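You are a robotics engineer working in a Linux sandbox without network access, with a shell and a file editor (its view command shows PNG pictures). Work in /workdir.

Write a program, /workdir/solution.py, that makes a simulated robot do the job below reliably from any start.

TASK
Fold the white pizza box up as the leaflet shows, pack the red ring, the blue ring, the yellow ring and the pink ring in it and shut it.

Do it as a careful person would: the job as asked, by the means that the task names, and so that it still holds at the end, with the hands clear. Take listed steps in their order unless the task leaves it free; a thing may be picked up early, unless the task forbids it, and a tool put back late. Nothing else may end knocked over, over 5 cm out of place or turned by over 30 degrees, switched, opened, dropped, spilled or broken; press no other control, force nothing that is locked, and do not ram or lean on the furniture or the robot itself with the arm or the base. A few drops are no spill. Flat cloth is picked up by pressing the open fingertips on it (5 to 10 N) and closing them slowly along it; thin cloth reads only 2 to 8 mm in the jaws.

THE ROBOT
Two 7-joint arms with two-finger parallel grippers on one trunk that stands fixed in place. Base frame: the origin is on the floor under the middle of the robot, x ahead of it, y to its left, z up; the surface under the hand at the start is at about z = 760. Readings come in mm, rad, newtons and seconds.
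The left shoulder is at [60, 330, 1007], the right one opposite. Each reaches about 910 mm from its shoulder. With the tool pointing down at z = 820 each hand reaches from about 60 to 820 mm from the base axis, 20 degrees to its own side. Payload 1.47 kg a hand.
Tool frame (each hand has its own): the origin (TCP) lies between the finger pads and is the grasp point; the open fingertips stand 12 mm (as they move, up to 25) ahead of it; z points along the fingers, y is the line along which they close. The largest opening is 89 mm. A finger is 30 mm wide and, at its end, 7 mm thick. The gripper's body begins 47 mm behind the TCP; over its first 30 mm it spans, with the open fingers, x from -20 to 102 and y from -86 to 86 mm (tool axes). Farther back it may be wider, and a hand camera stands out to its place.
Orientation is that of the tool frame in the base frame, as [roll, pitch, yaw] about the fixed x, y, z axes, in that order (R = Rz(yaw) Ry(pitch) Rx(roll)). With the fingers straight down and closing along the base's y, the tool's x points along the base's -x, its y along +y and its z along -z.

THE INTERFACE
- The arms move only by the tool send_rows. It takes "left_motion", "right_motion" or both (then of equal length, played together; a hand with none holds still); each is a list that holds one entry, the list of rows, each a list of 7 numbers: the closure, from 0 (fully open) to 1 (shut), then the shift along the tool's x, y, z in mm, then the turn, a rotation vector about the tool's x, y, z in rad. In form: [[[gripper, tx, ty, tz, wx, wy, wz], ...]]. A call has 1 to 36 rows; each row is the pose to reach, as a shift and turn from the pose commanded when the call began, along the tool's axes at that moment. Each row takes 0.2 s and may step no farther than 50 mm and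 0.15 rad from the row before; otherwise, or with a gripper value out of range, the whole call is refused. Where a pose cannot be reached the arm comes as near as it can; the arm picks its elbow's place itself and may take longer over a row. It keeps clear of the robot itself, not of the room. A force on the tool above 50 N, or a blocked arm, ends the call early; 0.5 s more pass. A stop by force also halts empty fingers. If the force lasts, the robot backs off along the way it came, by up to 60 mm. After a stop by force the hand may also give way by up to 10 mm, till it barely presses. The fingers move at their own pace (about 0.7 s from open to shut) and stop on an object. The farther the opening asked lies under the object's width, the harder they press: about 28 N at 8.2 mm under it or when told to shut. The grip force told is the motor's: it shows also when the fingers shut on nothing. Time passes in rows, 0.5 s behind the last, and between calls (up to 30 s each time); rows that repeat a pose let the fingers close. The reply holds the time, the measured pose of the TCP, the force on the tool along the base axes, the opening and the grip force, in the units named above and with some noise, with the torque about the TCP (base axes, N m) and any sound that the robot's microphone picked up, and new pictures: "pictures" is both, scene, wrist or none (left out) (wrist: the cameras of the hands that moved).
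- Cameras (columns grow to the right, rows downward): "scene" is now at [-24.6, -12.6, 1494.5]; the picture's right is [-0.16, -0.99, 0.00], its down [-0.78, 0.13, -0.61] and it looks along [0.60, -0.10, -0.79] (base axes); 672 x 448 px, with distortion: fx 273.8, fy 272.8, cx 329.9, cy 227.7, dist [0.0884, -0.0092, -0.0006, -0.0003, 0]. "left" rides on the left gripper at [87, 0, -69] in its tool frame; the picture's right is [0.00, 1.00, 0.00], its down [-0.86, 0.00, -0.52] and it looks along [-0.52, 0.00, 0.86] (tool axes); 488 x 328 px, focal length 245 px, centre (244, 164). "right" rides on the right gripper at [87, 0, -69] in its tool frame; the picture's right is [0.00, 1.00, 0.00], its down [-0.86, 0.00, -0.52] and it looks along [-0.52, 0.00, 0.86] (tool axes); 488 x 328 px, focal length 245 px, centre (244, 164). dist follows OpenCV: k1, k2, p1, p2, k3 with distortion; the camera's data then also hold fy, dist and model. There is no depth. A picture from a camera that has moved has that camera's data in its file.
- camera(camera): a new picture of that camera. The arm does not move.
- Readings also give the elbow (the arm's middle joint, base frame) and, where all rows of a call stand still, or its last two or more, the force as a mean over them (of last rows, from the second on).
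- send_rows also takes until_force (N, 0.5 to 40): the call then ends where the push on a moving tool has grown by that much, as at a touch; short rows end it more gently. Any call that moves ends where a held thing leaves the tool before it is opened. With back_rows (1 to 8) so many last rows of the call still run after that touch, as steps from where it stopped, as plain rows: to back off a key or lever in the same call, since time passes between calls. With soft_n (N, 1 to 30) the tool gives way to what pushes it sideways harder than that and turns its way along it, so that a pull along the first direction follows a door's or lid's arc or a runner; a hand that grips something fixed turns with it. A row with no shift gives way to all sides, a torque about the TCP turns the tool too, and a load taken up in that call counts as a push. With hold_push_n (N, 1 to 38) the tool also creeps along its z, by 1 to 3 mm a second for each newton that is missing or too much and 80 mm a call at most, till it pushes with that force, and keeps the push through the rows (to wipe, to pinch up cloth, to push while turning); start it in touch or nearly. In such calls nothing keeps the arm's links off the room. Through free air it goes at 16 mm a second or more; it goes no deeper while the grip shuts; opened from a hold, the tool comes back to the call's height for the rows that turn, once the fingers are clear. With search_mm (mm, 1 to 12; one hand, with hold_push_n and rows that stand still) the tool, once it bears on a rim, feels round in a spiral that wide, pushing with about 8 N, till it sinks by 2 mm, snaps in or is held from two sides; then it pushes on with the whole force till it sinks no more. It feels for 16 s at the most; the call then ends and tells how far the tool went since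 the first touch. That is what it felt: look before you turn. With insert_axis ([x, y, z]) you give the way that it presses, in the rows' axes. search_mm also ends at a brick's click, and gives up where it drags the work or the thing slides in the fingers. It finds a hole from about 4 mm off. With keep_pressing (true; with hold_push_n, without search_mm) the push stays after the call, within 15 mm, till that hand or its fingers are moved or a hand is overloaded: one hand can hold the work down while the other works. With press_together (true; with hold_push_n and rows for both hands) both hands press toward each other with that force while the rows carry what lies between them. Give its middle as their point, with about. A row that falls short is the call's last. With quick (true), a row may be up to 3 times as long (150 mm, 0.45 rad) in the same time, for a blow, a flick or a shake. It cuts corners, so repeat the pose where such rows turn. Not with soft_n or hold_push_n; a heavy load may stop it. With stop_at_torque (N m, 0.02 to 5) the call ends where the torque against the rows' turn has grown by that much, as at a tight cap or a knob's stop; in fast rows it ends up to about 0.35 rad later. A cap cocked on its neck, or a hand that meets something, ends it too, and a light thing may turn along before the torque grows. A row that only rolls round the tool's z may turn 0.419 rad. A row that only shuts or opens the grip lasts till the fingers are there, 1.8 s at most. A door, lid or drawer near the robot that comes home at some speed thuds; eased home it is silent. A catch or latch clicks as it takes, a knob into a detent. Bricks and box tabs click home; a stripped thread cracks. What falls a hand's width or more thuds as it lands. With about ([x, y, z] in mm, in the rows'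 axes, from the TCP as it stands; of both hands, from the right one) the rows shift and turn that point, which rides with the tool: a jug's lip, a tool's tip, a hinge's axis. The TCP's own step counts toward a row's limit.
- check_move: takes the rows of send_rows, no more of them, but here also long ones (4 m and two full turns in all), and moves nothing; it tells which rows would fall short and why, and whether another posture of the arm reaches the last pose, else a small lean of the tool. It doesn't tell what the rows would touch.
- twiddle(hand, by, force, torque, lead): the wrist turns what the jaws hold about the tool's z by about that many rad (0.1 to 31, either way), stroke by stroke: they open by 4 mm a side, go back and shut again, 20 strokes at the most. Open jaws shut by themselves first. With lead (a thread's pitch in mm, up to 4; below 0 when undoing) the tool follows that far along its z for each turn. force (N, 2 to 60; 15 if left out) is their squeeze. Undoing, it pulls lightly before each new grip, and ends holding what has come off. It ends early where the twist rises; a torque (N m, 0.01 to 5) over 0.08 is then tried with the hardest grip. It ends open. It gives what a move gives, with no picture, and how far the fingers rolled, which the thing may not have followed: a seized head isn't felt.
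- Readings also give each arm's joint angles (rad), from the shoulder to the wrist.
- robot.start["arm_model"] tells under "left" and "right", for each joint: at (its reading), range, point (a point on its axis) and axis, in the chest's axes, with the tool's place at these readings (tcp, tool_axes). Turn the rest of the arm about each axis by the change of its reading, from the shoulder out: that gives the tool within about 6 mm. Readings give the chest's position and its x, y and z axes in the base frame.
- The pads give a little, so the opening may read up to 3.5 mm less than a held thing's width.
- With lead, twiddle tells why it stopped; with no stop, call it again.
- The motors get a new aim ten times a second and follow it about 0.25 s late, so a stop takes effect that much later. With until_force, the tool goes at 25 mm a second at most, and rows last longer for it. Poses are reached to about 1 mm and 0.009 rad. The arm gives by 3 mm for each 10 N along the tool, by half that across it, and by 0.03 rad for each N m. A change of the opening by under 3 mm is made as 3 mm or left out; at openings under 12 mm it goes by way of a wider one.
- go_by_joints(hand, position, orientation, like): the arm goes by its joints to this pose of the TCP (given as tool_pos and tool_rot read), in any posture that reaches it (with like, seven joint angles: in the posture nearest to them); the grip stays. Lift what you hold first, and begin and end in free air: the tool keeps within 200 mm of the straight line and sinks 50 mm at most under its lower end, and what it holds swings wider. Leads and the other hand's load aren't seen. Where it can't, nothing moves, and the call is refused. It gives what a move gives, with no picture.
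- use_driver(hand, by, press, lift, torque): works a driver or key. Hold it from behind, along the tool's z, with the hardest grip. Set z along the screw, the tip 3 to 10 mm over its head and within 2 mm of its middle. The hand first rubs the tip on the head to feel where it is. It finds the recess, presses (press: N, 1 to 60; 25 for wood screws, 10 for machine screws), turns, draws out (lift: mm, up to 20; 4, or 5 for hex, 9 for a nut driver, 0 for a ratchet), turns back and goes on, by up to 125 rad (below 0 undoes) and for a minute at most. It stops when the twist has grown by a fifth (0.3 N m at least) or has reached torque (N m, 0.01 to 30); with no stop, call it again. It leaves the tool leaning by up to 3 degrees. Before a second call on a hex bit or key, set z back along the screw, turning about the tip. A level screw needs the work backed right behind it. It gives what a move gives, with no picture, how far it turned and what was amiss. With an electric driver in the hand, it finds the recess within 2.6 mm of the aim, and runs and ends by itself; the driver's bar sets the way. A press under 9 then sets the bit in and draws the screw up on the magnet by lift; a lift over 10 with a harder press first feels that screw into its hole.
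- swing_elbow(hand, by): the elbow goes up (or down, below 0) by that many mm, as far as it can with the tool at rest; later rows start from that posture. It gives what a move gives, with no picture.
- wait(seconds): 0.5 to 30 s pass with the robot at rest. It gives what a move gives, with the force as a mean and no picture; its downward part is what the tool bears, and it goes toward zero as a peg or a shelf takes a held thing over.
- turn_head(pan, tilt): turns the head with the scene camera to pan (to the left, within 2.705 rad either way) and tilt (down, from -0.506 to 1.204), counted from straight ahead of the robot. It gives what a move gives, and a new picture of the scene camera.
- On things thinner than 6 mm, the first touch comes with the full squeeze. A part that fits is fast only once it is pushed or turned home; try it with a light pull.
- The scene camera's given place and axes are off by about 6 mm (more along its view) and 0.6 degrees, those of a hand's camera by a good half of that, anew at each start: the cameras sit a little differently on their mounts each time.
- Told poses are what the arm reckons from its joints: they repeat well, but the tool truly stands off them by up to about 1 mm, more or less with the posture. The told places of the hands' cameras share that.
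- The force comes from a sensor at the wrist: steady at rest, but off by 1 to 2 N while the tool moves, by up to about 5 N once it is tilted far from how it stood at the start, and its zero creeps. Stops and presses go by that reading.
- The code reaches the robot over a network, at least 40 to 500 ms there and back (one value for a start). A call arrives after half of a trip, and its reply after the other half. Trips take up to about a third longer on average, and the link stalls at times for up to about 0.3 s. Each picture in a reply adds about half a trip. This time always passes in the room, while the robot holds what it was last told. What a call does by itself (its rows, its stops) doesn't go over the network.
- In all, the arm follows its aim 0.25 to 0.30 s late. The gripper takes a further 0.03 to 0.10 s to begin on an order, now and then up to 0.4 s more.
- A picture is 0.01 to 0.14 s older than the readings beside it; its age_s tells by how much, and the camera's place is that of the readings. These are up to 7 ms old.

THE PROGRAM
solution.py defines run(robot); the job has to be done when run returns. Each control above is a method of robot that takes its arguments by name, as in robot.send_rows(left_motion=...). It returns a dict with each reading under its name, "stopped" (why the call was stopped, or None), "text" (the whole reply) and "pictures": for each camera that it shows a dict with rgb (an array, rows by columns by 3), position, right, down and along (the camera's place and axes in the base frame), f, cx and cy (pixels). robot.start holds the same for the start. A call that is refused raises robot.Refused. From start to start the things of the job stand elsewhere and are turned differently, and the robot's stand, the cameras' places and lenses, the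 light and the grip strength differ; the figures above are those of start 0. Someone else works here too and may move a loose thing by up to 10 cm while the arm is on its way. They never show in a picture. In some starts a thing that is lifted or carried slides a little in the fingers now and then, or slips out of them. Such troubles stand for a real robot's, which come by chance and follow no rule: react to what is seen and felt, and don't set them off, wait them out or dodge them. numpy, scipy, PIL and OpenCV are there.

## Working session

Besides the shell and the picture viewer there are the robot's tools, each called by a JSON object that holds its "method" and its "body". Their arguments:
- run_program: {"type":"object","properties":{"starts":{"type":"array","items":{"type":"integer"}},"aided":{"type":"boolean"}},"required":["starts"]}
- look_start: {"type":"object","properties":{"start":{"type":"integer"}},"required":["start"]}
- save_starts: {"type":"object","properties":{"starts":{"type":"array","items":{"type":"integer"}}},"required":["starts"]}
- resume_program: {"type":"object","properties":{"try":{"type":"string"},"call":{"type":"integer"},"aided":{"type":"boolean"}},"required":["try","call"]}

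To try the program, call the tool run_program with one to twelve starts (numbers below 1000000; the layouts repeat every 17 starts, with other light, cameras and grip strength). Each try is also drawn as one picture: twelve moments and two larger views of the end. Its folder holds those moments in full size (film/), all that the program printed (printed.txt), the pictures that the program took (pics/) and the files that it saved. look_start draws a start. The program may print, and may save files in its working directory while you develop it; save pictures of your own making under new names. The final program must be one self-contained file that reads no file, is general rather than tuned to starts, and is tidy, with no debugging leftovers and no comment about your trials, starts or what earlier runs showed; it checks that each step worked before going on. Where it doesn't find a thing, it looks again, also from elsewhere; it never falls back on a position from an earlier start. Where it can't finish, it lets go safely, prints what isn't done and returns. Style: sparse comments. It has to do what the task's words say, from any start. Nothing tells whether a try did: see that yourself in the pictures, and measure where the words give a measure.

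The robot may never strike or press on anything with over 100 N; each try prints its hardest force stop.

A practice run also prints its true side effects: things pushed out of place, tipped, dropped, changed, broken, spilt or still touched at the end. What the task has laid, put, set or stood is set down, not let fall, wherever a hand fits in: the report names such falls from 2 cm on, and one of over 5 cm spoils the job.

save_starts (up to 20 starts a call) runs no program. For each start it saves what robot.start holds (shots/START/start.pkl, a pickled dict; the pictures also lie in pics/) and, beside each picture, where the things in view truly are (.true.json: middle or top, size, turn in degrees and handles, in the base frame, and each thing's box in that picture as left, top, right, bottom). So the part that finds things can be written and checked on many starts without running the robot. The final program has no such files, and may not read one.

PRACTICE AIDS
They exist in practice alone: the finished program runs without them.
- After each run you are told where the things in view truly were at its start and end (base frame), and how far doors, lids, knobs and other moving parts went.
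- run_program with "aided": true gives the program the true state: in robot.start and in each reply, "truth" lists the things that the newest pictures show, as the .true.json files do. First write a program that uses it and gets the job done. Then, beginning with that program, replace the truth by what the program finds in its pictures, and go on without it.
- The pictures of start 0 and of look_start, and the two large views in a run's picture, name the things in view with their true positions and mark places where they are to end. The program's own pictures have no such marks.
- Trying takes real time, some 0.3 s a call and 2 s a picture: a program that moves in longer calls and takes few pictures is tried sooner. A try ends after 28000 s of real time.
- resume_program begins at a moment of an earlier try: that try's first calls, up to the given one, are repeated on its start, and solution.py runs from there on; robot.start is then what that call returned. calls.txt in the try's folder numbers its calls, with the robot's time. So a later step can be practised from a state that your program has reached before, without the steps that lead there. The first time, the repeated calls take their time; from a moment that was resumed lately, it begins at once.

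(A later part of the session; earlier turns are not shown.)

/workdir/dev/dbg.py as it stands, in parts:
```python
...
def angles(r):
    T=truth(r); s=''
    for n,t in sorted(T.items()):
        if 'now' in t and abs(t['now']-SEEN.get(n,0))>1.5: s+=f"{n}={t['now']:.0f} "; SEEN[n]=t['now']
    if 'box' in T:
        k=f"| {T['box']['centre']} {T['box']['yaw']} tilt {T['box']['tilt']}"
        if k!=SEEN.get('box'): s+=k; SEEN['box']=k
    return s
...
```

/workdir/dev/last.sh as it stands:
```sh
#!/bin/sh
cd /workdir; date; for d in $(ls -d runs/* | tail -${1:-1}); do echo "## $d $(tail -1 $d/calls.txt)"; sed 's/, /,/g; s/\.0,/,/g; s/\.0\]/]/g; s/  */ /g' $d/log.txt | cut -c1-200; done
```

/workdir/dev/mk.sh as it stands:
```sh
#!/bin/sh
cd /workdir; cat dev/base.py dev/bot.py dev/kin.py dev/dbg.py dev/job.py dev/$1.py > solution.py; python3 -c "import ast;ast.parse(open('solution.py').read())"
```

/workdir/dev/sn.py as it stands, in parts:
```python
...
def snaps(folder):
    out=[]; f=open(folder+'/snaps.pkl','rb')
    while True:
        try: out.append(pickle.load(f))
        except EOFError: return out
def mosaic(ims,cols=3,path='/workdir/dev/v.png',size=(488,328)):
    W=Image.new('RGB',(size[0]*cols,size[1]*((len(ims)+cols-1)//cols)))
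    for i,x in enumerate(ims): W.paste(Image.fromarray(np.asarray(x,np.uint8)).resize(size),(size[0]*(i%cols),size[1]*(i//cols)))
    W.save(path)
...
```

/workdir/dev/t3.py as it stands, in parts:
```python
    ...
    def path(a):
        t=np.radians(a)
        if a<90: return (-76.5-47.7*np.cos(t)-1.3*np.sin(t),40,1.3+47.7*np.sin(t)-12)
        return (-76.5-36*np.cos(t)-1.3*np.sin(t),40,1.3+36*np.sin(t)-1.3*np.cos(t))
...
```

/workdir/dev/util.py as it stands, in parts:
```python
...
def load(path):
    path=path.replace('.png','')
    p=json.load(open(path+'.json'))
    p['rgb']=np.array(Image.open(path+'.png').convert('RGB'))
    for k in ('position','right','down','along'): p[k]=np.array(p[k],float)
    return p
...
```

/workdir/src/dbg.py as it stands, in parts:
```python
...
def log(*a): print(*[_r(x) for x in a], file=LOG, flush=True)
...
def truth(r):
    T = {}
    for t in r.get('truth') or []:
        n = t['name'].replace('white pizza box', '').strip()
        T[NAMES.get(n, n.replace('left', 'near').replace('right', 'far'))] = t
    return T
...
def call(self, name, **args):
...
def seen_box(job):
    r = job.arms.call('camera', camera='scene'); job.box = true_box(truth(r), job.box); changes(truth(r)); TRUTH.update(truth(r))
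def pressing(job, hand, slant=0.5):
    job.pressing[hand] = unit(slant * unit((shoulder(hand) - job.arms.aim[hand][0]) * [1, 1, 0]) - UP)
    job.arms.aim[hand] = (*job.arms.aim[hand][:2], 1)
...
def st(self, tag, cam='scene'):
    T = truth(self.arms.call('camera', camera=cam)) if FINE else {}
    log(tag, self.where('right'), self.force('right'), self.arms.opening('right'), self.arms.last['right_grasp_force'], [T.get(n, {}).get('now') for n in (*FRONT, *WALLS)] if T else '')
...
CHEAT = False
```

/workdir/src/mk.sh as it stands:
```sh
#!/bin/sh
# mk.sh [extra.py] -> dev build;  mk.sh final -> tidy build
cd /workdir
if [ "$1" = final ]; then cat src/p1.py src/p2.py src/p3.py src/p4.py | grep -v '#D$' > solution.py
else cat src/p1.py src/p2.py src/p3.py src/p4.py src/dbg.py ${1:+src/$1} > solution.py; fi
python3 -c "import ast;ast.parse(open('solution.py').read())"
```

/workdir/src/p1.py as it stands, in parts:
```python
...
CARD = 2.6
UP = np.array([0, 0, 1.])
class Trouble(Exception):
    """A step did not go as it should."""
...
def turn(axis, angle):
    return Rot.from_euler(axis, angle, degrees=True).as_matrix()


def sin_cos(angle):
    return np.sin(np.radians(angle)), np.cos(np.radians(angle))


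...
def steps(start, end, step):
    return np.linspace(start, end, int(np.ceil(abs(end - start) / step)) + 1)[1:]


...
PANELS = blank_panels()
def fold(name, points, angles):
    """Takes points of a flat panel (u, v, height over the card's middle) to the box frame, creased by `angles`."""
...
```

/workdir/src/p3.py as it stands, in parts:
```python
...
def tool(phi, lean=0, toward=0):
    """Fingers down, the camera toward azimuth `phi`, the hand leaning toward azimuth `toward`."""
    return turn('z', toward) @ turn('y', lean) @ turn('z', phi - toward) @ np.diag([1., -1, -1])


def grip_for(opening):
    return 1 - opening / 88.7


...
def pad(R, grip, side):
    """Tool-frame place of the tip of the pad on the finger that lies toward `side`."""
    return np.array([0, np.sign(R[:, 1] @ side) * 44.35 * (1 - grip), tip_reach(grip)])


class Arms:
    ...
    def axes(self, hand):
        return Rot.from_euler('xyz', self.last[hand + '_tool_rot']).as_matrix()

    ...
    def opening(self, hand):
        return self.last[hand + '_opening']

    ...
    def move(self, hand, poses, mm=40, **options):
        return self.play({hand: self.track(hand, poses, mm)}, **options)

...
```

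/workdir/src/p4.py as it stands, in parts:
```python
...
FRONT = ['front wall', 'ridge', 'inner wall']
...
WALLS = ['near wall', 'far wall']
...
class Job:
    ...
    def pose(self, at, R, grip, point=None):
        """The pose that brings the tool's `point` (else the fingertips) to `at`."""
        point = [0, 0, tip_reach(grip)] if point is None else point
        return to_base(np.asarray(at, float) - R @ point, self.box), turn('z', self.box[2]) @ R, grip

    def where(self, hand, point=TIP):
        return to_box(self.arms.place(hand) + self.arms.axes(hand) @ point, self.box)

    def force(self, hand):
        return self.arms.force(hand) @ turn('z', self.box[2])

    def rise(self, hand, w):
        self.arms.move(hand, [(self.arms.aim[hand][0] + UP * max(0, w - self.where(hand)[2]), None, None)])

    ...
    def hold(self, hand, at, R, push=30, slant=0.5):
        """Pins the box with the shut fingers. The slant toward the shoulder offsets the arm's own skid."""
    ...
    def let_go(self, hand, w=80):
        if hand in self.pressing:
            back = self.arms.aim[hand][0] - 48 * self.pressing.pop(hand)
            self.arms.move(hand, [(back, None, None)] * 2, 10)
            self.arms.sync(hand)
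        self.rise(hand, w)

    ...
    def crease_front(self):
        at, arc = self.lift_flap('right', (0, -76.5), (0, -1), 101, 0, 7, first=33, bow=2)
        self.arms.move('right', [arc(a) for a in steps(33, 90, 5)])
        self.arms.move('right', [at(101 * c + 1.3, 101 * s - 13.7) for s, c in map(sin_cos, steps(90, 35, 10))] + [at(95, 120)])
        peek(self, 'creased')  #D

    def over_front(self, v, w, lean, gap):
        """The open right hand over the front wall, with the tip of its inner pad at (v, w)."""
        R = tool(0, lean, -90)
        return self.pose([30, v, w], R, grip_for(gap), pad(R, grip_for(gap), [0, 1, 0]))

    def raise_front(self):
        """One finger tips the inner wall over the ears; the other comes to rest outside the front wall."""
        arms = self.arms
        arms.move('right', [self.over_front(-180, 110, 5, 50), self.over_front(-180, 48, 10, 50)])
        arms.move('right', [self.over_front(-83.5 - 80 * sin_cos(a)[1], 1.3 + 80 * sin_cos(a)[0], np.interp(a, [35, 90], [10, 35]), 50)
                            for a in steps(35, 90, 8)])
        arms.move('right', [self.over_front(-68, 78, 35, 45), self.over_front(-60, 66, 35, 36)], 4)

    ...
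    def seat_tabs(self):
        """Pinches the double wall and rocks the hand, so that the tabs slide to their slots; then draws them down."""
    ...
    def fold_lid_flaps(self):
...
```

View /workdir/dev/v.png

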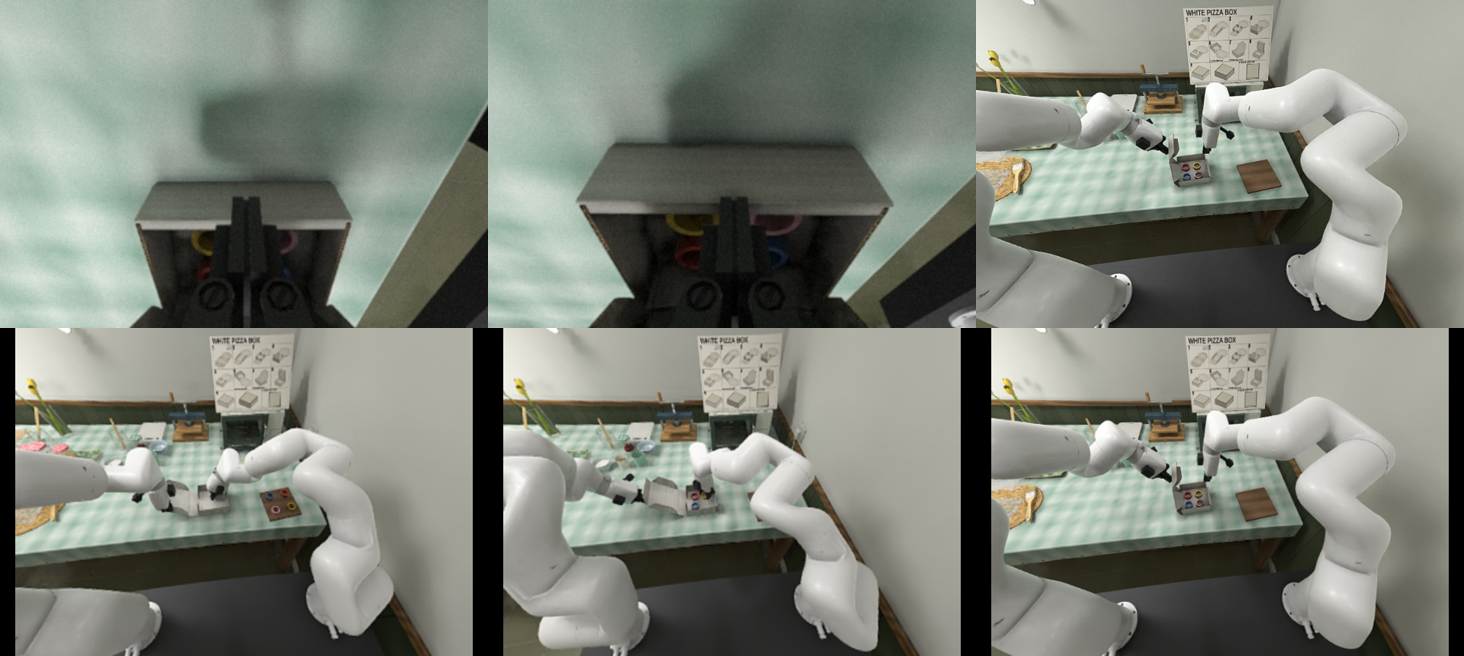

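```bash
cd /workdir && cat > src/x1.py <<'EOF'
OFF = [4.2, 0.9, -0.1]
def fine(self, tag):
    T = truth(self.arms.call('camera', camera='right')); TRUTH.update(T)
    T.update(truth(self.arms.call('camera', camera='scene')))
    R = self.arms.axes('right'); g = grip_for(self.arms.opening('right'))
    log(tag, self.where('right', pad(R, g, [0, 1, 0]))[1:], self.force('right'), self.arms.opening('right'), [T.get(n, {}).get('now') for n in (*FRONT, *WALLS, 'near front ear', 'far front ear')])
def tests(self):
    arms = self.arms
    self.box = self.box + OFF
    self.raise_front(); fine(self, 'raised')
    v = -60; gap = (v + 77.8) / 0.85
    arms.move('right', [self.over_front(v, 56, 35, gap + 2)], 3); fine(self, 56)
    for w in (53, 50, 47, 44, 41, 38):
        t = (56 - w) / 18
        arms.move('right', [self.over_front(v, w, 35 - 5 * t, gap + 2 * (1 - t))], 3); fine(self, w)
    arms.call('wait', seconds=5); fine(self, 'waited')
    for t in (0.33, 0.66, 1):
        arms.move('right', [self.over_front(v + 2 * t, 38 - 8 * t, 30 - 10 * t, 21)], 3); fine(self, 38 - 8 * t)
def resume(job, todo):
    seen_box(job); pressing(job, 'left')
    job.clear_hands = lambda: None
    return [('tests', lambda: tests(job))]
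EOF
src/mk.sh x1.py
```

```text
(no output)
```

{"method": "resume_program", "body": {"try": "038_start26", "call": 89, "aided": true}}

```text
start 26: the program ran to its end; ended at 234 s after 40 calls; force stops 0; side effects: ring box is still touched; ring box front is still touched; ring box inner is still touched; picture: runs/039_start26/film.png
truly, at the start (base frame, mm): white pizza box middle [598.0, 102.0, 761.0], turned -3.0 degrees; red ring middle [706.0, -229.0, 780.0], turned 133.0 degrees; white pizza box inside top [598.0, 104.0, 763.0], turned -3.0 degrees; blue ring middle [649.0, -167.0, 780.0], turned 133.0 degrees; yellow ring middle [644.0, -287.0, 780.0], turned 133.0 degrees; pink ring middle [586.0, -225.0, 780.0], turned 133.0 degrees; white pizza box left side middle [498.0, 107.0, 761.0], turned to 0.0 degrees (shut 90.0, open 0.0); white pizza box left back ear middle [503.0, 207.0, 761.0], turned to 0.0 degrees (shut 90.0, open 0.0); white pizza box left front ear middle [492.0, 5.0, 761.0], turned to -0.0 degrees (shut 90.0, open 0.0); white pizza box left lid wing middle [518.0, 306.0, 761.0], turned to 0.0 degrees (shut 90.0, open 0.0); white pizza box back wall middle [603.0, 203.0, 761.0], turned to -0.0 degrees (shut 90.0, open 0.0); white pizza box lid middle [608.0, 298.0, 761.0], turned to -0.0 degrees (shut 90.0, open 0.0); white pizza box front wall middle [593.0, 1.0, 761.0], turned to -0.0 degrees (shut 90.0, open 0.0); white pizza box wall top middle [591.0, -26.0, 761.0], turned to -0.0 degrees (shut 90.0, open 0.0); white pizza box inner wall middle [590.0, -53.0, 761.0], turned to -0.0 degrees (shut 90.0, open 0.0); white pizza box right side middle [699.0, 97.0, 761.0], turned to 0.0 degrees (shut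 90.0, open 0.0)
truly, at the end (base frame, mm): white pizza box middle [526.0, 106.0, 761.0], turned -3.0 degrees; red ring middle [706.0, -229.0, 780.0], turned 133.0 degrees; white pizza box inside top [526.0, 107.0, 763.0], turned -3.0 degrees; blue ring middle [649.0, -167.0, 780.0], turned 133.0 degrees; yellow ring middle [644.0, -287.0, 780.0], turned 133.0 degrees; pink ring middle [586.0, -225.0, 780.0], turned 133.0 degrees; white pizza box wall top middle [523.0, 33.0, 810.0], turned to 79.5 degrees (shut 90.0, open 0.0); white pizza box right front ear middle [571.0, 36.0, 786.0], turned to 101.4 degrees (shut 90.0, open 0.0); white pizza box inner wall middle [524.0, 60.0, 806.0], turned to 20.9 degrees (shut 90.0, open 0.0); white pizza box front wall middle [523.0, 29.0, 786.0], turned to 91.0 degrees (shut 90.0, open 0.0); white pizza box right back ear middle [579.0, 178.0, 786.0], turned to 86.0 degrees (shut 90.0, open 0.0); white pizza box left back ear middle [480.0, 183.0, 786.0], turned to 85.2 degrees (shut 90.0, open 0.0); white pizza box back wall middle [531.0, 206.0, 761.0], turned to 0.2 degrees (shut 90.0, open 0.0); white pizza box right side middle [603.0, 102.0, 786.0], turned to 89.0 degrees (shut 90.0, open 0.0); white pizza box left side middle [449.0, 109.0, 786.0], turned to 89.1 degrees (shut 90.0, open 0.0); white pizza box left front ear middle [475.0, 40.0, 786.0], turned to 101.6 degrees (shut 90.0, open 0.0)
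truly, parts that move: white pizza box left side turns from 90 (shut) to 0 (open) degrees: 0 at the start, 0 to 145.8 on the way, 89.1 at the end; white pizza box left back ear turns from 90 (shut) to 0 (open) degrees: 0 at the start, -26.9 to 148.3 on the way, 85.2 at the end; white pizza box left front ear turns from 90 (shut) to 0 (open) degrees: -0 at the start, -26.9 to 150.2 on the way, 101.6 at the end; white pizza box left lid wing turns from 90 (shut) to 0 (open) degrees: 0 at the start, 0 to 0 on the way, 0 at the end; white pizza box back wall turns from 90 (shut) to 0 (open) degrees: -0 at the start, -0 to 0.2 on the way, 0.2 at the end; white pizza box lid turns from 90 (shut) to 0 (open) degrees: -0 at the start, -0.1 to -0 on the way, -0.1 at the end; white pizza box front wall turns from 90 (shut) to 0 (open) degrees: -0 at the start, -0 to 91.5 on the way, 91 at the end; white pizza box wall top turns from 90 (shut) to 0 (open) degrees: -0 at the start, -0 to 79.5 on the way, 79.5 at the end
```

```bash
cd /workdir && dev/last.sh 1
```

```text
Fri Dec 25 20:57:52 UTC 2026
## runs/039_start26 129 234.0 s camera
== tests 209.3 1
raised [-60.9,67.9] [-0.2,-2.9,3.4] 36.0 [91.3,37.9,9.4,84.5,80.5,101.2,96.2]
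56 [-59.4,61.2] [-1.8,-1.8,7.8] 23.5 [91.4,49.6,11.8,84.3,81,102.6,98.7]
53 [-58.2,59.1] [-0.4,-0.9,8.3] 23.5 [91.5,54.8,12.5,84.2,82.2,103.7,99.3]
50 [-57.8,58.2] [-1.4,-1.4,10.7] 23.5 [91.5,56.4,13.6,84.2,82.5,103.3,99.4]
47 [-58.3,56.7] [-3.8,-4.4,14.9] 22.4 [91.3,59.6,14.9,84.1,83.3,101.7,99.6]
44 [-58.8,54.4] [-3.9,-5.1,15.1] 22.4 [91.2,64.4,18.6,84.5,84.5,101.2,101]
41 [-58.2,54.1] [-6,-6.3,19.5] 23.1 [91.2,65.4,19.9,84.7,84.7,101.3,101.1]
38 [-58.9,53.1] [-7.6,-8.1,22.8] 22.1 [91.1,67.3,22,85.3,85.3,101.3,101.1]
waited [-59.2,51.5] [-5.9,-6.9,20.2] 21.8 [90.9,73.4,19.7,86.9,86.9,101.7,101.5]
35.4 [-57.4,51.6] [-7.6,-7.3,22.6] 23.1 [91,74.7,19.6,87.4,87.3,101.8,101.6]
32.7 [-56.5,50.5] [-8.8,-9.3,24.9] 23.5 [91,76.9,20.1,88.2,88.1,101.7,101.6]
30 [-54.7,49.6] [-10.4,-9.3,27.6] 24.8 [91,79.3,20.9,89,89,101.6,101.4]
 end far front ear=101 far wall=89 front wall=91 inner wall=21 near front ear=102 near wall=89 ridge=79 [-3.6,-0.3,0.5] {'r': [194,-325,20],'b': [133,-266,20],'y': [135,-386,20],'p': [73,-327,20]}
```

```bash
cd /workdir && ls runs/039_start26/pics | head -12 | tr '\n' ' '; ls runs/039_start26/film | tr '\n' ' '; python3 - <<'EOF'
import sys; sys.path.insert(0,'dev')
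from sn import *
r=sorted(glob.glob('runs/039_start26/pics/*right.png')); s=sorted(glob.glob('runs/039_start26/pics/*scene.png'))
def crop(f):
    im=Image.open(f).convert('RGB'); return np.array(im.crop((215,130,335,210)).resize((720,480),Image.BICUBIC))
k=len(r)-12
mosaic([np.array(Image.open(r[k]).convert('RGB')),np.array(Image.open(r[k+7]).convert('RGB')),crop(s[-13]),crop(s[-6])],cols=2,size=(640,430))
import json
d=json.load(open(s[-13].replace('.png','.json'))); print(list(d)[:20])
EOF
```

```text
115_scene.json 115_scene.png 116_scene.json 116_scene.png 120_right.json 120_right.png 121_scene.json 121_scene.png 123_right.json 123_right.png 124_scene.json 124_scene.png 00_0s.png 01_26s.png 02_44s.png 03_75s.png 04_106s.png 05_137s.png 06_164s.png 07_209s.png 08_218s.png 09_223s.png 10_231s.png 11_234s.png ['position', 'right', 'down', 'along', 'f', 'cx', 'cy', 'fy', 'dist', 'model', 'age_s']
```

View /workdir/dev/v.png

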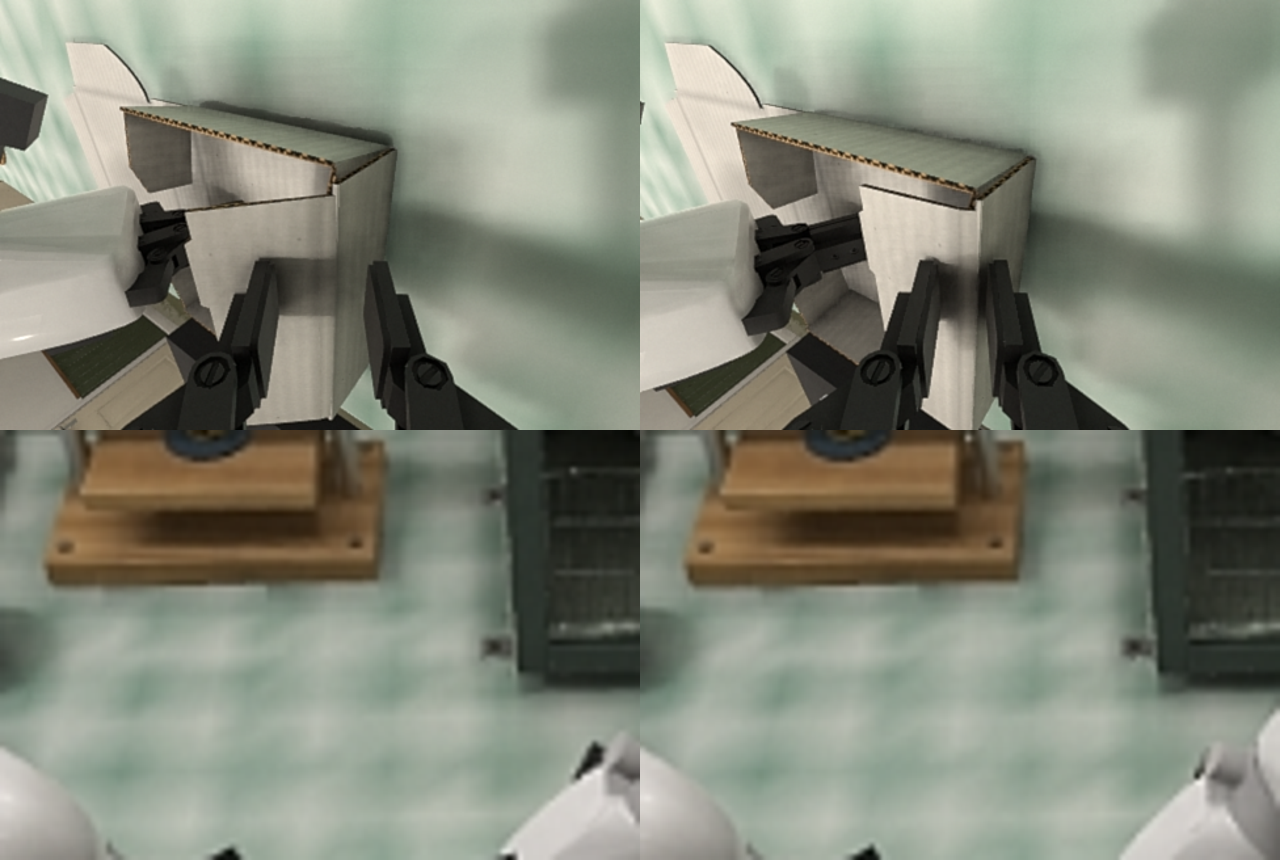

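```bash
cd /workdir && python3 - <<'EOF'
import sys; sys.path.insert(0,'dev')
from sn import *
S=snaps('runs/039_start26'); T=S[-1]['T']
for k in ('near front ear','near wall','front wall','ridge','inner wall'): print(k,{a:b for a,b in T[k].items() if a not in('name','box')})
def unfold(name,P,angles):
    chain=[]
    while PANELS[name][0]: chain.append(name); name=PANELS[name][0]
    P=P-UP*CARD/2
    for n in chain[::-1]:
        _,at,out,_=PANELS[n]; P=Rot.from_rotvec(-np.cross([*out,0],UP)*np.radians(angles.get(n,0))).apply(P-[*at,0])+[*at,0]
    return P
for row in ([91.3,37.9,9.4,84.5,80.5,101.2,96.2],[91.4,49.6,11.8,84.3,81,102.6,98.7],[91.3,59.6,14.9,84.1,83.3,101.7,99.6],[90.9,73.4,19.7,86.9,86.9,101.7,101.5],[91,79.3,20.9,89,89,101.6,101.4]):
    A=dict(zip(['front wall','ridge','inner wall','near wall','far wall','near front ear','far front ear'],row)); o=[]
    for su,n in((-1,'near front ear'),(1,'far front ear')):
        P=fold(n,[(su*122,-73.3-d,-1.3) for d in (39,60)],A)
        o+= [P[:,1:].round(1).tolist(),'gap',(unfold('inner wall',P,A)[:,2]-1.3).round(1)]
    print(row[1:3],*o)
EOF
```

```text
near front ear {'centre': [475.0, 40.0, 786.0], 'handles': [[498.0, 44.0, 777.0]], 'moves': 'turns', 'axis': [-0.02, 0.0, 1.0], 'pivot': [446.0, 36.0, 786.0], 'now': 101.6, 'shut_open': [90.0, 0.0]}
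near wall {'centre': [449.0, 109.0, 786.0], 'moves': 'turns', 'axis': [0.04, 1.0, 0.0], 'pivot': [450.0, 109.0, 761.0], 'now': 89.0, 'shut_open': [90.0, 0.0]}
front wall {'centre': [523.0, 29.0, 786.0], 'moves': 'turns', 'axis': [-1.0, 0.04, 0.0], 'pivot': [523.0, 29.0, 761.0], 'now': 91.0, 'shut_open': [90.0, 0.0]}
ridge {'centre': [523.0, 33.0, 810.0], 'moves': 'turns', 'axis': [-1.0, 0.04, 0.0], 'pivot': [523.0, 30.0, 809.0], 'now': 79.4, 'shut_open': [90.0, 0.0]}
inner wall {'centre': [524.0, 60.0, 806.0], 'handles': [[525.0, 75.0, 803.0]], 'moves': 'turns', 'axis': [-1.0, 0.04, 0.0], 'pivot': [523.0, 37.0, 811.0], 'now': 20.9, 'shut_open': [90.0, 0.0]}
[37.9, 9.4] [[-67.0, 50.3], [-62.9, 52.3]] gap [4.7 6. ] [[-70.4, 52.6], [-68.1, 56.0]] gap [ 0.8 -0.3]
[49.6, 11.8] [[-66.1, 50.4], [-61.5, 52.4]] gap [3.5 3.8] [[-68.7, 52.3], [-65.5, 55.5]] gap [ 0.6 -0.8]
[59.6, 14.9] [[-66.7, 50.5], [-62.4, 52.6]] gap [1.6 0.6] [[-68.1, 51.0], [-64.6, 53.4]] gap [ 0.8 -0.7]
[73.4, 19.7] [[-66.7, 48.8], [-62.4, 49.9]] gap [ 1.1 -0.3] [[-66.8, 48.8], [-62.6, 49.9]] gap [ 1.1 -0.3]
[79.3, 20.9] [[-66.7, 47.5], [-62.5, 47.8]] gap [1.4 0.3] [[-66.9, 47.5], [-62.7, 47.8]] gap [1.5 0.3]
```

```bash
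cd /workdir
ls runs/028_start11 runs/030_start11; grep -n "def lock_front" -A48 runs/028_start11/solution.py | head -90; sed 's/, /,/g' runs/030_start11/log.txt | cut -c1-170 | head -30
```

```text
runs/028_start11:
calls.txt
film
film.png
log.txt
pics
printed.txt
snaps.pkl
solution.py

runs/030_start11:
calls.txt
film
film.png
log.txt
pics
printed.txt
snaps.pkl
solution.py
692:    def lock_front(self):
693-        self.crease_front()
694-        self.roll_front()
695-        self.let_go('left', 75)
696-        self.press_ridge()
697-        self.arms.move('right', [(None, None, 0.5)] * 3)
698-        self.arms.move('left', [self.pose([0, 260, 110], tool(90), 1)])
699-        self.rise('right', 80)
700-        if not self.arms.clicks:
701-            raise Trouble('the tabs did not click home')
702-        self.angles.update({'front wall': 90, 'ridge': 80, 'inner wall': 100, 'near wall': 89, 'far wall': 89})
703-
704-    def fold_lid_flaps(self):
705-        R = tool(0, 19, -100)
706-        self.anchors = [*BACK, *WINGS, 'tuck']
707-        self.locate('left')
708-        self.arms.move('right', [self.pose([0, 100, 90], R, 1)])
709-        self.hold('right', (0, 140, CARD), R)
710-        self.locate('left')
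711-        self.fold_flap('near wing', (-70.5, 222), 40.5, 147, 76, 260)
712-        self.fold_flap('far wing', (70.5, 222), 40.5, 152, 76, 260)
713-        self.anchors += WINGS
714-        self.fold_flap('tuck', (20, 267), 38, 110, 35, 260, phi=0, grip=0.5, dwell=0)
715-        self.let_go('right')
716-
717-    def behind_lid(self, a):
718-        """The shut fingers on the outer face of the lid, which stands at `a` from the table."""
719-        s, c = sin_cos(a)
720-        hinge, r = ([76.5, 1.3], 170) if a <= 90 else ([76.5, 49], np.interp(a, [90, 130], [122, 95]))
721-        v, w = hinge + r * np.array([c, s]) + 1.3 * np.array([s, -c])
722-        return self.on_lid(a, v, w)
723-
724-    def on_lid(self, a, v, w):
725-        R = tool(0, np.interp(a, [90, 170], [45, 30]), 90)
726-        return self.pose([0, v, w], R, 1, TIP + [0, np.interp(a, [120, 150], [-5.5, 5.5]) * np.sign(R[1, 1]), 0])
727-
728-    def raise_lid(self):
729-        """Lifts the lid by a wing, far enough for a finger to get under it and stand the back wall up."""
730-        arms = self.arms
731-
732-        def by_wing(a, grip, back=0):
733-            R = turn('x', a + 8 * min(1, a / 15)) @ tool(90, 35, 90)
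734-            return self.pose(turn('x', a) @ [-71.5, 135, 15] + [0, 76.5, 1.3], R, grip, [0, 0, 25 + back])
735-
736-        self.hold('right', (20, 5, CARD), tool(0, 22, -90))
737-        for _ in range(3):
738-            arms.move('left', [self.pose([-71.5, 250, 90], tool(90, 35, 90), 0.6), by_wing(0, 0.6, 35), by_wing(0, 0.6)])
739-            arms.move('left', [by_wing(0, 1)] * 4)
740-            arms.move('left', [by_wing(a, 1) for a in steps(0, 52, 5)])
== lock 211.8 1
   ELBOW 3 [224.0,-382.0,1250.2]
roll 60 [30.4,-65.0,59.1] [0.3,-2.6,1.2] 50.4 0.1 | [90.7,39.7,13.2,85.1,81.5,92.7,95.0] [-0.0,0.0,-0.0] 761.0 0
roll 100 [30.1,-55.2,37.7] [0.2,-2.3,5.4] 50.8 1.1 | [91.1,59.0,31.6,84.8,84.0,100.6,98.2] [0.0,-0.0,0.2] 761.0 0
roll 118 [30.5,-57.2,29.2] [1.4,-1.4,3.4] 44.1 0.9 | [90.8,56.0,56.6,85.4,85.0,95.2,94.9] [0.0,0.2,0.2] 761.0 0
   note 10 ['stopped in row 3 (right hand): the held thing left the tool; the commanded pose is now the measured one']
roll 135 [30.7,-59.0,20.5] [0.8,-1.7,4.6] 38.8 1.7 | [90.6,60.4,70.5,86.3,86.3,93.6,93.6] [0.0,0.2,0.2] 761.0 0
roll 158 [30.6,-65.2,13.2] [0.1,-1.4,4.1] 25.9 2.6 | [90.3,63.0,93.3,87.3,87.3,91.8,91.8] [0.0,0.2,0.2] 761.0 0
   note 15 ['stopped in row 2 (right hand): the held thing left the tool; the commanded pose is now the measured one']
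low [30.8,-66.1,9.9] [0.2,-1.6,3.7] 24.8 2.3 | [89.2,62.8,96.6,87.4,87.4,90.3,90.3] [0.0,0.2,0.2] 761.0 0
pinch [30.7,-73.3,8.0] [-0.5,-8.2,3.8] 9.4 15.6 | [90.3,65.4,114.4,88.1,88.2,89.8,89.8] [0.0,0.2,0.2] 761.0 0
rock [30.7,-73.3,7.4] [0.7,-0.3,2.0] 9.1 15.9 | [90.2,65.4,114.5,88.1,88.2,89.8,89.8] [0.0,0.2,0.2] 761.0 0
rock [30.4,-73.4,6.9] [0.5,0.4,0.0] 9.1 15.6 | [90.2,65.3,114.5,88.1,88.2,89.8,89.8] [0.0,0.2,0.0] 761.0 0
rock [30.4,-73.4,6.9] [-0.9,0.3,-0.4] 9.1 15.7 | [90.2,65.1,114.7,88.1,88.1,89.8,89.8] [0.0,0.2,0.0] 761.0 0
rock [30.5,-73.3,6.9] [-0.9,0.5,-0.1] 9.1 16.1 | [90.3,64.9,114.9,88.1,88.1,89.8,89.8] [0.0,0.2,0.0] 761.0 0
down [30.5,-73.3,6.9] [-1.6,-0.4,2.5] 9.1 15.0 | [90.3,64.9,114.9,88.1,88.1,89.8,89.8] [0.0,0.2,0.0] 761.0 0
down [30.5,-73.3,6.9] [-2.3,-1.1,4.3] 9.1 15.3 | [90.3,64.9,114.9,88.1,88.1,89.8,89.8] [0.0,0.2,0.2] 761.0 0
down [30.4,-73.2,6.9] [-3.0,-1.8,6.1] 9.1 15.7 | [90.3,64.9,114.9,88.1,88.1,89.8,89.8] [0.0,0.2,0.2] 761.0 0
ASTRAY right [0.7,0.5,4.5] [1.2,0.6,0.7]
open [30.9,-72.9,7.5] [1.1,0.7,0.7] 44.8 0.5 | [88.3,55.8,100.7,87.7,87.6,89.5,89.4] [0.0,0.2,0.2] 761.0 0
   end far wall=88 front wall=88 inner wall=101 near wall=88 ridge=56  [0.0,0.2,0.2] {'r': [139.0,-330.0,20.0],'b': [84.0,-265.0,20.0],'y': [74.0,-385.0,20.0],'p': [20.0,
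```

```bash
cd /workdir && grep -n "def press_ridge" -A22 runs/028_start11/solution.py; grep -n "def roll_front" -A26 runs/028_start11/solution.py | tail -12; grep -A14 "lock the front" runs/028_start0/log.txt runs/028_start11/log.txt -h | sed 's/, /,/g' | cut -c1-170 | grep -v "note\|^in\|^up"; sed 's/, /,/g' runs/031_start11/log.txt | cut -c1-170 | head -14
```

```text
680:    def press_ridge(self):
681-        """Presses on the rolled wall until its tabs click into the floor."""
682-        def at(v, w):
683-            return self.pose([-42, v, w], tool(78, 28, 150), 1)
684-
685-        self.arms.move('left', [at(-20, 75), at(-71, 68)])
686-        for w in (54, 48, 42, 36, 30, 25):
687-            if self.arms.clicks < 2:
688-                self.arms.move('left', [at(-71, w)], 2)
689-                log('press', self.where('left'), self.force('left'), self.arms.clicks)  #D
690-        self.arms.move('left', [at(-71, 80)], 15)
691-
692-    def lock_front(self):
693-        self.crease_front()
694-        self.roll_front()
695-        self.let_go('left', 75)
696-        self.press_ridge()
697-        self.arms.move('right', [(None, None, 0.5)] * 3)
698-        self.arms.move('left', [self.pose([0, 260, 110], tool(90), 1)])
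699-        self.rise('right', 80)
700-        if not self.arms.clicks:
701-            raise Trouble('the tabs did not click home')
702-        self.angles.update({'front wall': 90, 'ridge': 80, 'inner wall': 100, 'near wall': 89, 'far wall': 89})
668-            lean = np.interp(a, [90, 135, 160, 180], [35, 20, 8, 0])
669-            return pinch(v, w, lean, min(52, (v + 77.8) / sin_cos(lean)[1]) if a > 60 else 50)
670-
671-        self.arms.move('right', [pinch(-180, 110, 10, 50), pinch(-180, 48, 15, 50)])
672-        self.arms.move('right', [raising(a) for a in steps(35, 90, 8)])
673-        for start, end in ((0, 60), (60, 100), (100, 135), (135, 160), (160, 180)):
674-            self.arms.move('right', [rolling(a) for a in steps(start, end, 6)])
675-            log('roll', end, self.force('right'), self.arms.opening('right'))  #D
676-        self.arms.move('right', [pinch(-67, 12, 0, 12)] + [pinch(-69.3, 12, 0, 7)] * 3, 3)
677-        log('pinch', self.where('right'), self.force('right'), self.arms.opening('right'), self.arms.last['right_grasp_force'])  #D
678-        peek(self, 'rolled')  #D
679-
== lock the front wall 171.8 70
   creased front wall=27 ridge=23  [-0.2,0.6,0.2] 
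roll 60 [0.2,-0.1,2.1] 50.5
roll 100 [-2.3,-1.9,6.4] 40.0
roll 135 [-0.7,0.3,7.4] 30.4
roll 160 [-3.0,-0.2,12.2] 23.2
roll 180 [-2.9,0.4,12.6] 17.7
pinch [30.6,-72.5,15.4] [0.7,0.4,4.5] 9.3 10.9
   rolled far wall=88 front wall=91 inner wall=121 near front ear=90 near wall=88 ridge=58  [-0.2,0.6,0.2] 
ASTRAY left [-10.7,4.3,-23.3] [0.3,0.0,-0.1]
press [-39.0,-66.8,57.7] [-0.1,10.0,5.9] 0
--
== lock the front wall 186.4 70
   creased front wall=28 inner wall=6 ridge=20  [-0.0,0.8,-0.0] 
   ELBOW 82 [224.0,-383.0,1250.0]
roll 60 [0.3,-0.6,2.6] 50.8
roll 100 [-1.4,-2.7,6.4] 38.5
roll 135 [-0.1,-0.3,5.7] 30.1
roll 160 [1.6,0.5,1.3] 19.9
roll 180 [1.6,0.3,2.9] 10.5
pinch [29.2,-72.6,12.4] [-1.4,0.6,0.1] 9.1 12.7
== lock 211.8 1
   ELBOW 3 [224.0,-382.0,1250.2]
roll 78 [30.1,-85.7,64.4] [0.7,-1.8,0.8] 45.1 0.1 | [82.6,32.1,10.0,85.2,81.5,88.6,88.2] [-0.0,0.0,-0.0] 761.0 0
roll 66 [29.4,-75.5,56.1] [-0.3,-2.1,2.9] 36.4 0.1 | [90.7,37.4,11.5,85.2,81.5,92.1,94.6] [-0.0,0.0,-0.0] 761.0 0
roll 56 [30.3,-69.9,53.2] [-1.1,-2.6,6.0] 22.8 0.7 | [91.2,50.1,13.5,84.9,81.6,101.7,97.9] [0.0,-0.0,0.2] 761.0 0
roll 47 [30.4,-67.8,45.8] [-0.6,0.8,7.7] 23.4 2.4 | [90.7,71.5,16.4,86.0,86.0,97.9,97.9] [0.0,0.2,0.2] 761.0 0
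   note 12 ['stopped in row 3 (right hand): the held thing left the tool; the commanded pose is now the measured one']
   note 13 ['stopped in row 1 (right hand): the held thing left the tool; the commanded pose is now the measured one']
roll 39 [30.7,-68.0,38.5] [-0.9,0.6,8.6] 22.0 2.0 | [90.6,98.2,15.1,90.3,90.3,91.5,91.5] [0.0,0.2,0.2] 761.0 0
roll 30 [32.3,-66.9,32.0] [-0.5,-1.3,10.5] 22.8 3.7 | [90.5,98.7,37.2,90.3,90.3,90.8,90.8] [0.0,0.2,0.2] 761.0 0
roll 19 [32.4,-66.7,21.2] [-0.2,-1.1,7.0] 22.4 2.5 | [90.5,98.3,54.6,90.3,90.3,90.0,90.0] [0.0,0.2,0.2] 761.0 0
roll 8 [30.5,-65.2,10.4] [-0.6,0.4,5.9] 25.9 4.8 | [90.2,97.7,58.9,90.3,90.3,89.7,89.7] [0.0,0.2,0.2] 761.0 0
low [30.5,-65.4,10.4] [-1.2,-0.3,7.0] 25.5 5.5 | [90.0,97.7,59.2,90.3,90.3,89.6,89.6] [0.0,0.2,0.2] 761.0 0
pinch [30.6,-66.3,10.3] [-2.3,0.1,6.8] 24.1 17.8 | [88.9,94.8,64.7,89.8,89.8,89.5,89.5] [0.0,0.2,0.2] 761.0 0
```

```bash
cd /workdir && python3 - <<'EOF'
s=open('src/x1.py').read()
a=s.index("def tests"); b=s.index("def resume")
s=s[:a]+'''def tests(self):
    arms = self.arms
    self.box = self.box + OFF
    arms.move('right', [self.over_front(-180, 110, 5, 50), self.over_front(-180, 48, 10, 50)])
    arms.move('right', [self.over_front(-83.5 - 80 * sin_cos(a)[1], 1.3 + 80 * sin_cos(a)[0], np.interp(a, [35, 90], [10, 35]), 50) for a in steps(35, 90, 8)])
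    fine(self, 'up')
    arms.move('right', [self.over_front(-71, 76, 35, 40), self.over_front(V, 64, 35, 28)], 4); fine(self, 64)
    for w in (55, 46, 38, 32):
        arms.move('right', [self.over_front(V, w, 30, 23)], 3); fine(self, w)
    arms.call('wait', seconds=5); fine(self, 'waited')
    arms.move('right', [self.over_front(-58, 30, 20, 21)], 3); fine(self, 30)
    arms.move('right', [self.over_front(-54, 8, 0, 24)], 3); fine(self, 8)
    globals()['FINE'] = True
    self.seat_tabs()
V = -64
'''+s[b:]
open('src/x1.py','w').write(s)
EOF
src/mk.sh x1.py
```

```text
(no output)
```

{"method": "resume_program", "body": {"try": "038_start26", "call": 89, "aided": true}}

```text
start 26: the program ran to its end; ended at 244 s after 42 calls; force stops 0; side effects: ring box is still touched; ring box front is still touched; ring box inner is still touched; picture: runs/040_start26/film.png
truly, at the start (base frame, mm): white pizza box middle [598.0, 102.0, 761.0], turned -3.0 degrees; red ring middle [706.0, -229.0, 780.0], turned 133.0 degrees; white pizza box inside top [598.0, 104.0, 763.0], turned -3.0 degrees; blue ring middle [649.0, -167.0, 780.0], turned 133.0 degrees; yellow ring middle [644.0, -287.0, 780.0], turned 133.0 degrees; pink ring middle [586.0, -225.0, 780.0], turned 133.0 degrees; white pizza box left side middle [498.0, 107.0, 761.0], turned to 0.0 degrees (shut 90.0, open 0.0); white pizza box left back ear middle [503.0, 207.0, 761.0], turned to 0.0 degrees (shut 90.0, open 0.0); white pizza box left front ear middle [492.0, 5.0, 761.0], turned to -0.0 degrees (shut 90.0, open 0.0); white pizza box left lid wing middle [518.0, 306.0, 761.0], turned to 0.0 degrees (shut 90.0, open 0.0); white pizza box back wall middle [603.0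, 203.0, 761.0], turned to -0.0 degrees (shut 90.0, open 0.0); white pizza box lid middle [608.0, 298.0, 761.0], turned to -0.0 degrees (shut 90.0, open 0.0); white pizza box front wall middle [593.0, 1.0, 761.0], turned to -0.0 degrees (shut 90.0, open 0.0); white pizza box wall top middle [591.0, -26.0, 761.0], turned to -0.0 degrees (shut 90.0, open 0.0); white pizza box inner wall middle [590.0, -53.0, 761.0], turned to -0.0 degrees (shut 90.0, open 0.0); white pizza box right side middle [699.0, 97.0, 761.0], turned to 0.0 degrees (shut 90.0, open 0.0)
truly, at the end (base frame, mm): white pizza box middle [526.0, 105.0, 761.0], turned -3.0 degrees; white pizza box inside top [526.0, 107.0, 763.0], turned -3.0 degrees; blue ring middle [649.0, -167.0, 780.0], turned 133.0 degrees; yellow ring middle [644.0, -287.0, 780.0], turned 133.0 degrees; pink ring middle [586.0, -225.0, 780.0], turned 133.0 degrees; white pizza box right front ear middle [570.0, 30.0, 786.0], turned to 89.6 degrees (shut 90.0, open 0.0); white pizza box inner wall middle [523.0, 35.0, 787.0], turned to 100.6 degrees (shut 90.0, open 0.0); white pizza box front wall middle [522.0, 29.0, 786.0], turned to 90.1 degrees (shut 90.0, open 0.0); white pizza box wall top middle [522.0, 32.0, 810.0], turned to 79.9 degrees (shut 90.0, open 0.0); white pizza box right back ear middle [579.0, 178.0, 786.0], turned to 86.0 degrees (shut 90.0, open 0.0); white pizza box left back ear middle [479.0, 183.0, 786.0], turned to 85.2 degrees (shut 90.0, open 0.0); white pizza box back wall middle [531.0, 206.0, 761.0], turned to 0.2 degrees (shut 90.0, open 0.0); white pizza box left front ear middle [475.0, 34.0, 786.0], turned to 89.6 degrees (shut 90.0, open 0.0); white pizza box right side middle [603.0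, 102.0, 786.0], turned to 88.8 degrees (shut 90.0, open 0.0); white pizza box left side middle [449.0, 109.0, 786.0], turned to 88.8 degrees (shut 90.0, open 0.0); white pizza box lid middle [535.0, 301.0, 762.0], turned to -0.2 degrees (shut 90.0, open 0.0)
truly, parts that move: white pizza box left side turns from 90 (shut) to 0 (open) degrees: 0 at the start, 0 to 90.4 on the way, 88.8 at the end; white pizza box left back ear turns from 90 (shut) to 0 (open) degrees: 0 at the start, 0 to 85.3 on the way, 85.2 at the end; white pizza box left front ear turns from 90 (shut) to 0 (open) degrees: -0 at the start, -0 to 101.7 on the way, 89.6 at the end; white pizza box left lid wing turns from 90 (shut) to 0 (open) degrees: 0 at the start, 0 to 0 on the way, 0 at the end; white pizza box back wall turns from 90 (shut) to 0 (open) degrees: -0 at the start, -0 to 0.2 on the way, 0.2 at the end; white pizza box lid turns from 90 (shut) to 0 (open) degrees: -0 at the start, -0.2 to -0 on the way, -0.2 at the end; white pizza box front wall turns from 90 (shut) to 0 (open) degrees: -0 at the start, -0 to 91.3 on the way, 90.1 at the end; white pizza box wall top turns from 90 (shut) to 0 (open) degrees: -0 at the start, -0 to 99.1 on the way, 79.9 at the end
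```

```bash
cd /workdir && dev/last.sh 1
```

```text
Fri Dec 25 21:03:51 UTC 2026
## runs/040_start26 131 243.5 s camera
== tests 209.3 1
up [-83.9,81.7] [0.2,-1.4,-0.1] 49.6 [78.2,24,4.3,84.8,80.5,87.9,89.8]
64 [-65.3,65.8] [-0.8,-3.4,3.7] 27.5 [91.3,35.6,8,84.5,80.5,101.1,95.7]
55 [-62.2,61] [-1.5,-0.8,7.2] 23.1 [91.3,47.9,11.1,84.4,80.7,101.7,98.3]
46 [-60.8,51.7] [-0.7,0.7,7.2] 23.5 [88,80,11.2,87.1,87.1,94.7,95.3]
38 [-60.8,45.7] [-2.6,-0.8,10.8] 23.5 [88.3,96.8,12.4,90.1,91.1,90.9,93.5]
32 [-61.1,43.3] [-2.8,-1.3,15.2] 24.1 [88.8,97.9,21.7,90.1,91.6,90.9,93.1]
waited [-60.1,41.5] [-1.2,0.4,12.8] 24.1 [90.6,99.1,26.5,90.4,91.6,90.1,92.3]
30 [-57.3,34.5] [-0.4,-1.8,6.3] 22.4 [90.3,96.3,43.5,90,90.1,89.8,90.8]
8 [-55.3,12.4] [0.1,-3.5,6.9] 24.1 [89.1,97.4,60.6,90,90,89.6,89.7]
rock [31.5,-68.5,13] [-1.4,-3.5,5] 21.8 24.0 [89,88.7,73.4,89.1,89.1]
rock [31.4,-74.2,13.3] [-2.1,-8.3,5.7] 9.2 28.3 [90.4,71.9,108.3,88.4,88.4]
rock [31.2,-74.3,11.4] [-1.9,-4.3,7.7] 9.2 27.8 [90.1,74.5,105.8,88.6,88.6]
rock [31.7,-74.3,9.3] [-2.5,-4.4,7.4] 9.2 28.1 [90.1,76.2,104.2,88.6,88.6]
rock [31.8,-74.2,7.2] [-3.7,-5,8.7] 9.2 28.0 [90.1,78.3,102.2,88.7,88.7]
 note 40 ['heard: click,click']
rock [31.7,-74.1,4.9] [-2.5,-4.7,8.2] 9.2 27.9 [90.1,79.9,100.6,88.8,88.8]
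 end far wall=89 front wall=90 inner wall=101 near front ear=90 near wall=89 ridge=80 [-4.2,-0.5,0.2] {'b': [133,-266,20],'y': [135,-386,20],'p': [73,-327,20]}
```

```bash
cd /workdir
python3 - <<'EOF'
s=open('src/p4.py').read()
a=s.index("        arms.move('right', [self.over_front(-68, 78, 35, 45)"); b=s.index("    def fold_lid_flaps(")
s=s[:a]+'''        arms.move('right', [self.over_front(-72, 76, 35, 40), self.over_front(-65, 64, 35, 28)], 4)

    def roll_front(self):
        """Creases the ridge first, leaving the wall slack so that the ears slip under it, then takes the inner wall down."""
        self.arms.move('right', [self.over_front(-65, w, 30, 23) for w in (55, 35)], 3)
        self.arms.call('wait', seconds=8)
        st(self, 'ridge')  #D
        self.arms.move('right', [self.over_front(-58, 30, 20, 21), self.over_front(-54, 8, 0, 24)], 3)

    def seat_tabs(self):
        """Pinches the double wall and rocks the hand, so that the tabs slide to their slots; then draws them down."""
        arms = self.arms

        def astride(width, w, grip, tilt=0):
            return self.pose([30, width / 2 - 78, w], turn('y', tilt) @ tool(0), grip)

        for rocked in range(12):
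            st(self, 'rock')  #D
            width, w = arms.opening('right'), self.where('right')[2]
            if arms.clicks or width < 4:
                return
            if width < 12 and w < 7:
                arms.move('right', [astride(width, w, grip_for(15))] * 2 + [astride(width, 16, grip_for(15))] + [astride(width, 16, 1)] * 3)
                w = 16
            w = w - min(6 + rocked / 3, 9) if width < 12 else min(w + 1.5, 12)
            arms.move('right', [astride(max(9, width - 5), w, 1, tilt) for tilt in (3, 6, 3, 0, -3, -6, -3, 0)])

    def lock_front(self):
        arms = self.arms
        self.crease_front()
        self.raise_front()
        self.roll_front()
        arms.move('right', [self.pose([30, -68, 10], tool(0), 1)] * 4)
        self.seat_tabs()
        self.let_go('left')
        for push in (28, 38):
            if not arms.clicks:
                self.hold('left', (-45, -71, 53), tool(78, 30, 155), push, 0.3)
                self.seat_tabs()
                self.let_go('left')
        arms.move('right', [self.over_front(-55, 10, 0, 23)] * 2 + [self.over_front(-55, 45, 20, 25)], 8)
        self.rise('right', 80)
        if not arms.clicks:
            raise Trouble('the tabs did not click home')
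        arms.move('left', [self.pose([0, 260, 110], tool(90), 1)])
        self.angles.update({'front wall': 90, 'ridge': 80, 'inner wall': 100, 'near wall': 89, 'far wall': 89})

'''+s[b:]
s=s.replace("40.5, 147, 76, 260)","40.5, 157, 84, 260)").replace("40.5, 152, 76, 260)","40.5, 164, 84, 260)")
open('src/p4.py','w').write(s)
s=open('src/x1.py').read()
a=s.index("def tests"); 
s=s[:a]+'''def bad_roll(self):
    self.arms.move('right', [self.over_front(-55, 60, 35, 28), self.over_front(-52, 38, 30, 30)], 3); fine(self, 'bad')
    self.arms.move('right', [self.over_front(-54, 8, 0, 24)], 3); fine(self, 8)
def resume(job, todo):
    global FINE, CHEAT
    FINE = CHEAT = True
    seen_box(job); pressing(job, 'left'); job.box = job.box + OFF
    job.crease_front = lambda: None
    job.roll_front = lambda: bad_roll(job)
    job.angles.update({n: 87 for n in PANELS if 'ear' in n})
    flap = job.fold_flap
    def twice(name, hinge, length, over, least, *a, **k):
        if name == 'far wing': flap(name, hinge, length, 140, 60, *a, **k)
        flap(name, hinge, length, over, least, *a, **k)
    job.fold_flap = twice
    return todo[3:6]
'''
open('src/x1.py','w').write(s)
EOF
src/mk.sh x1.py
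```

```text
(no output)
```

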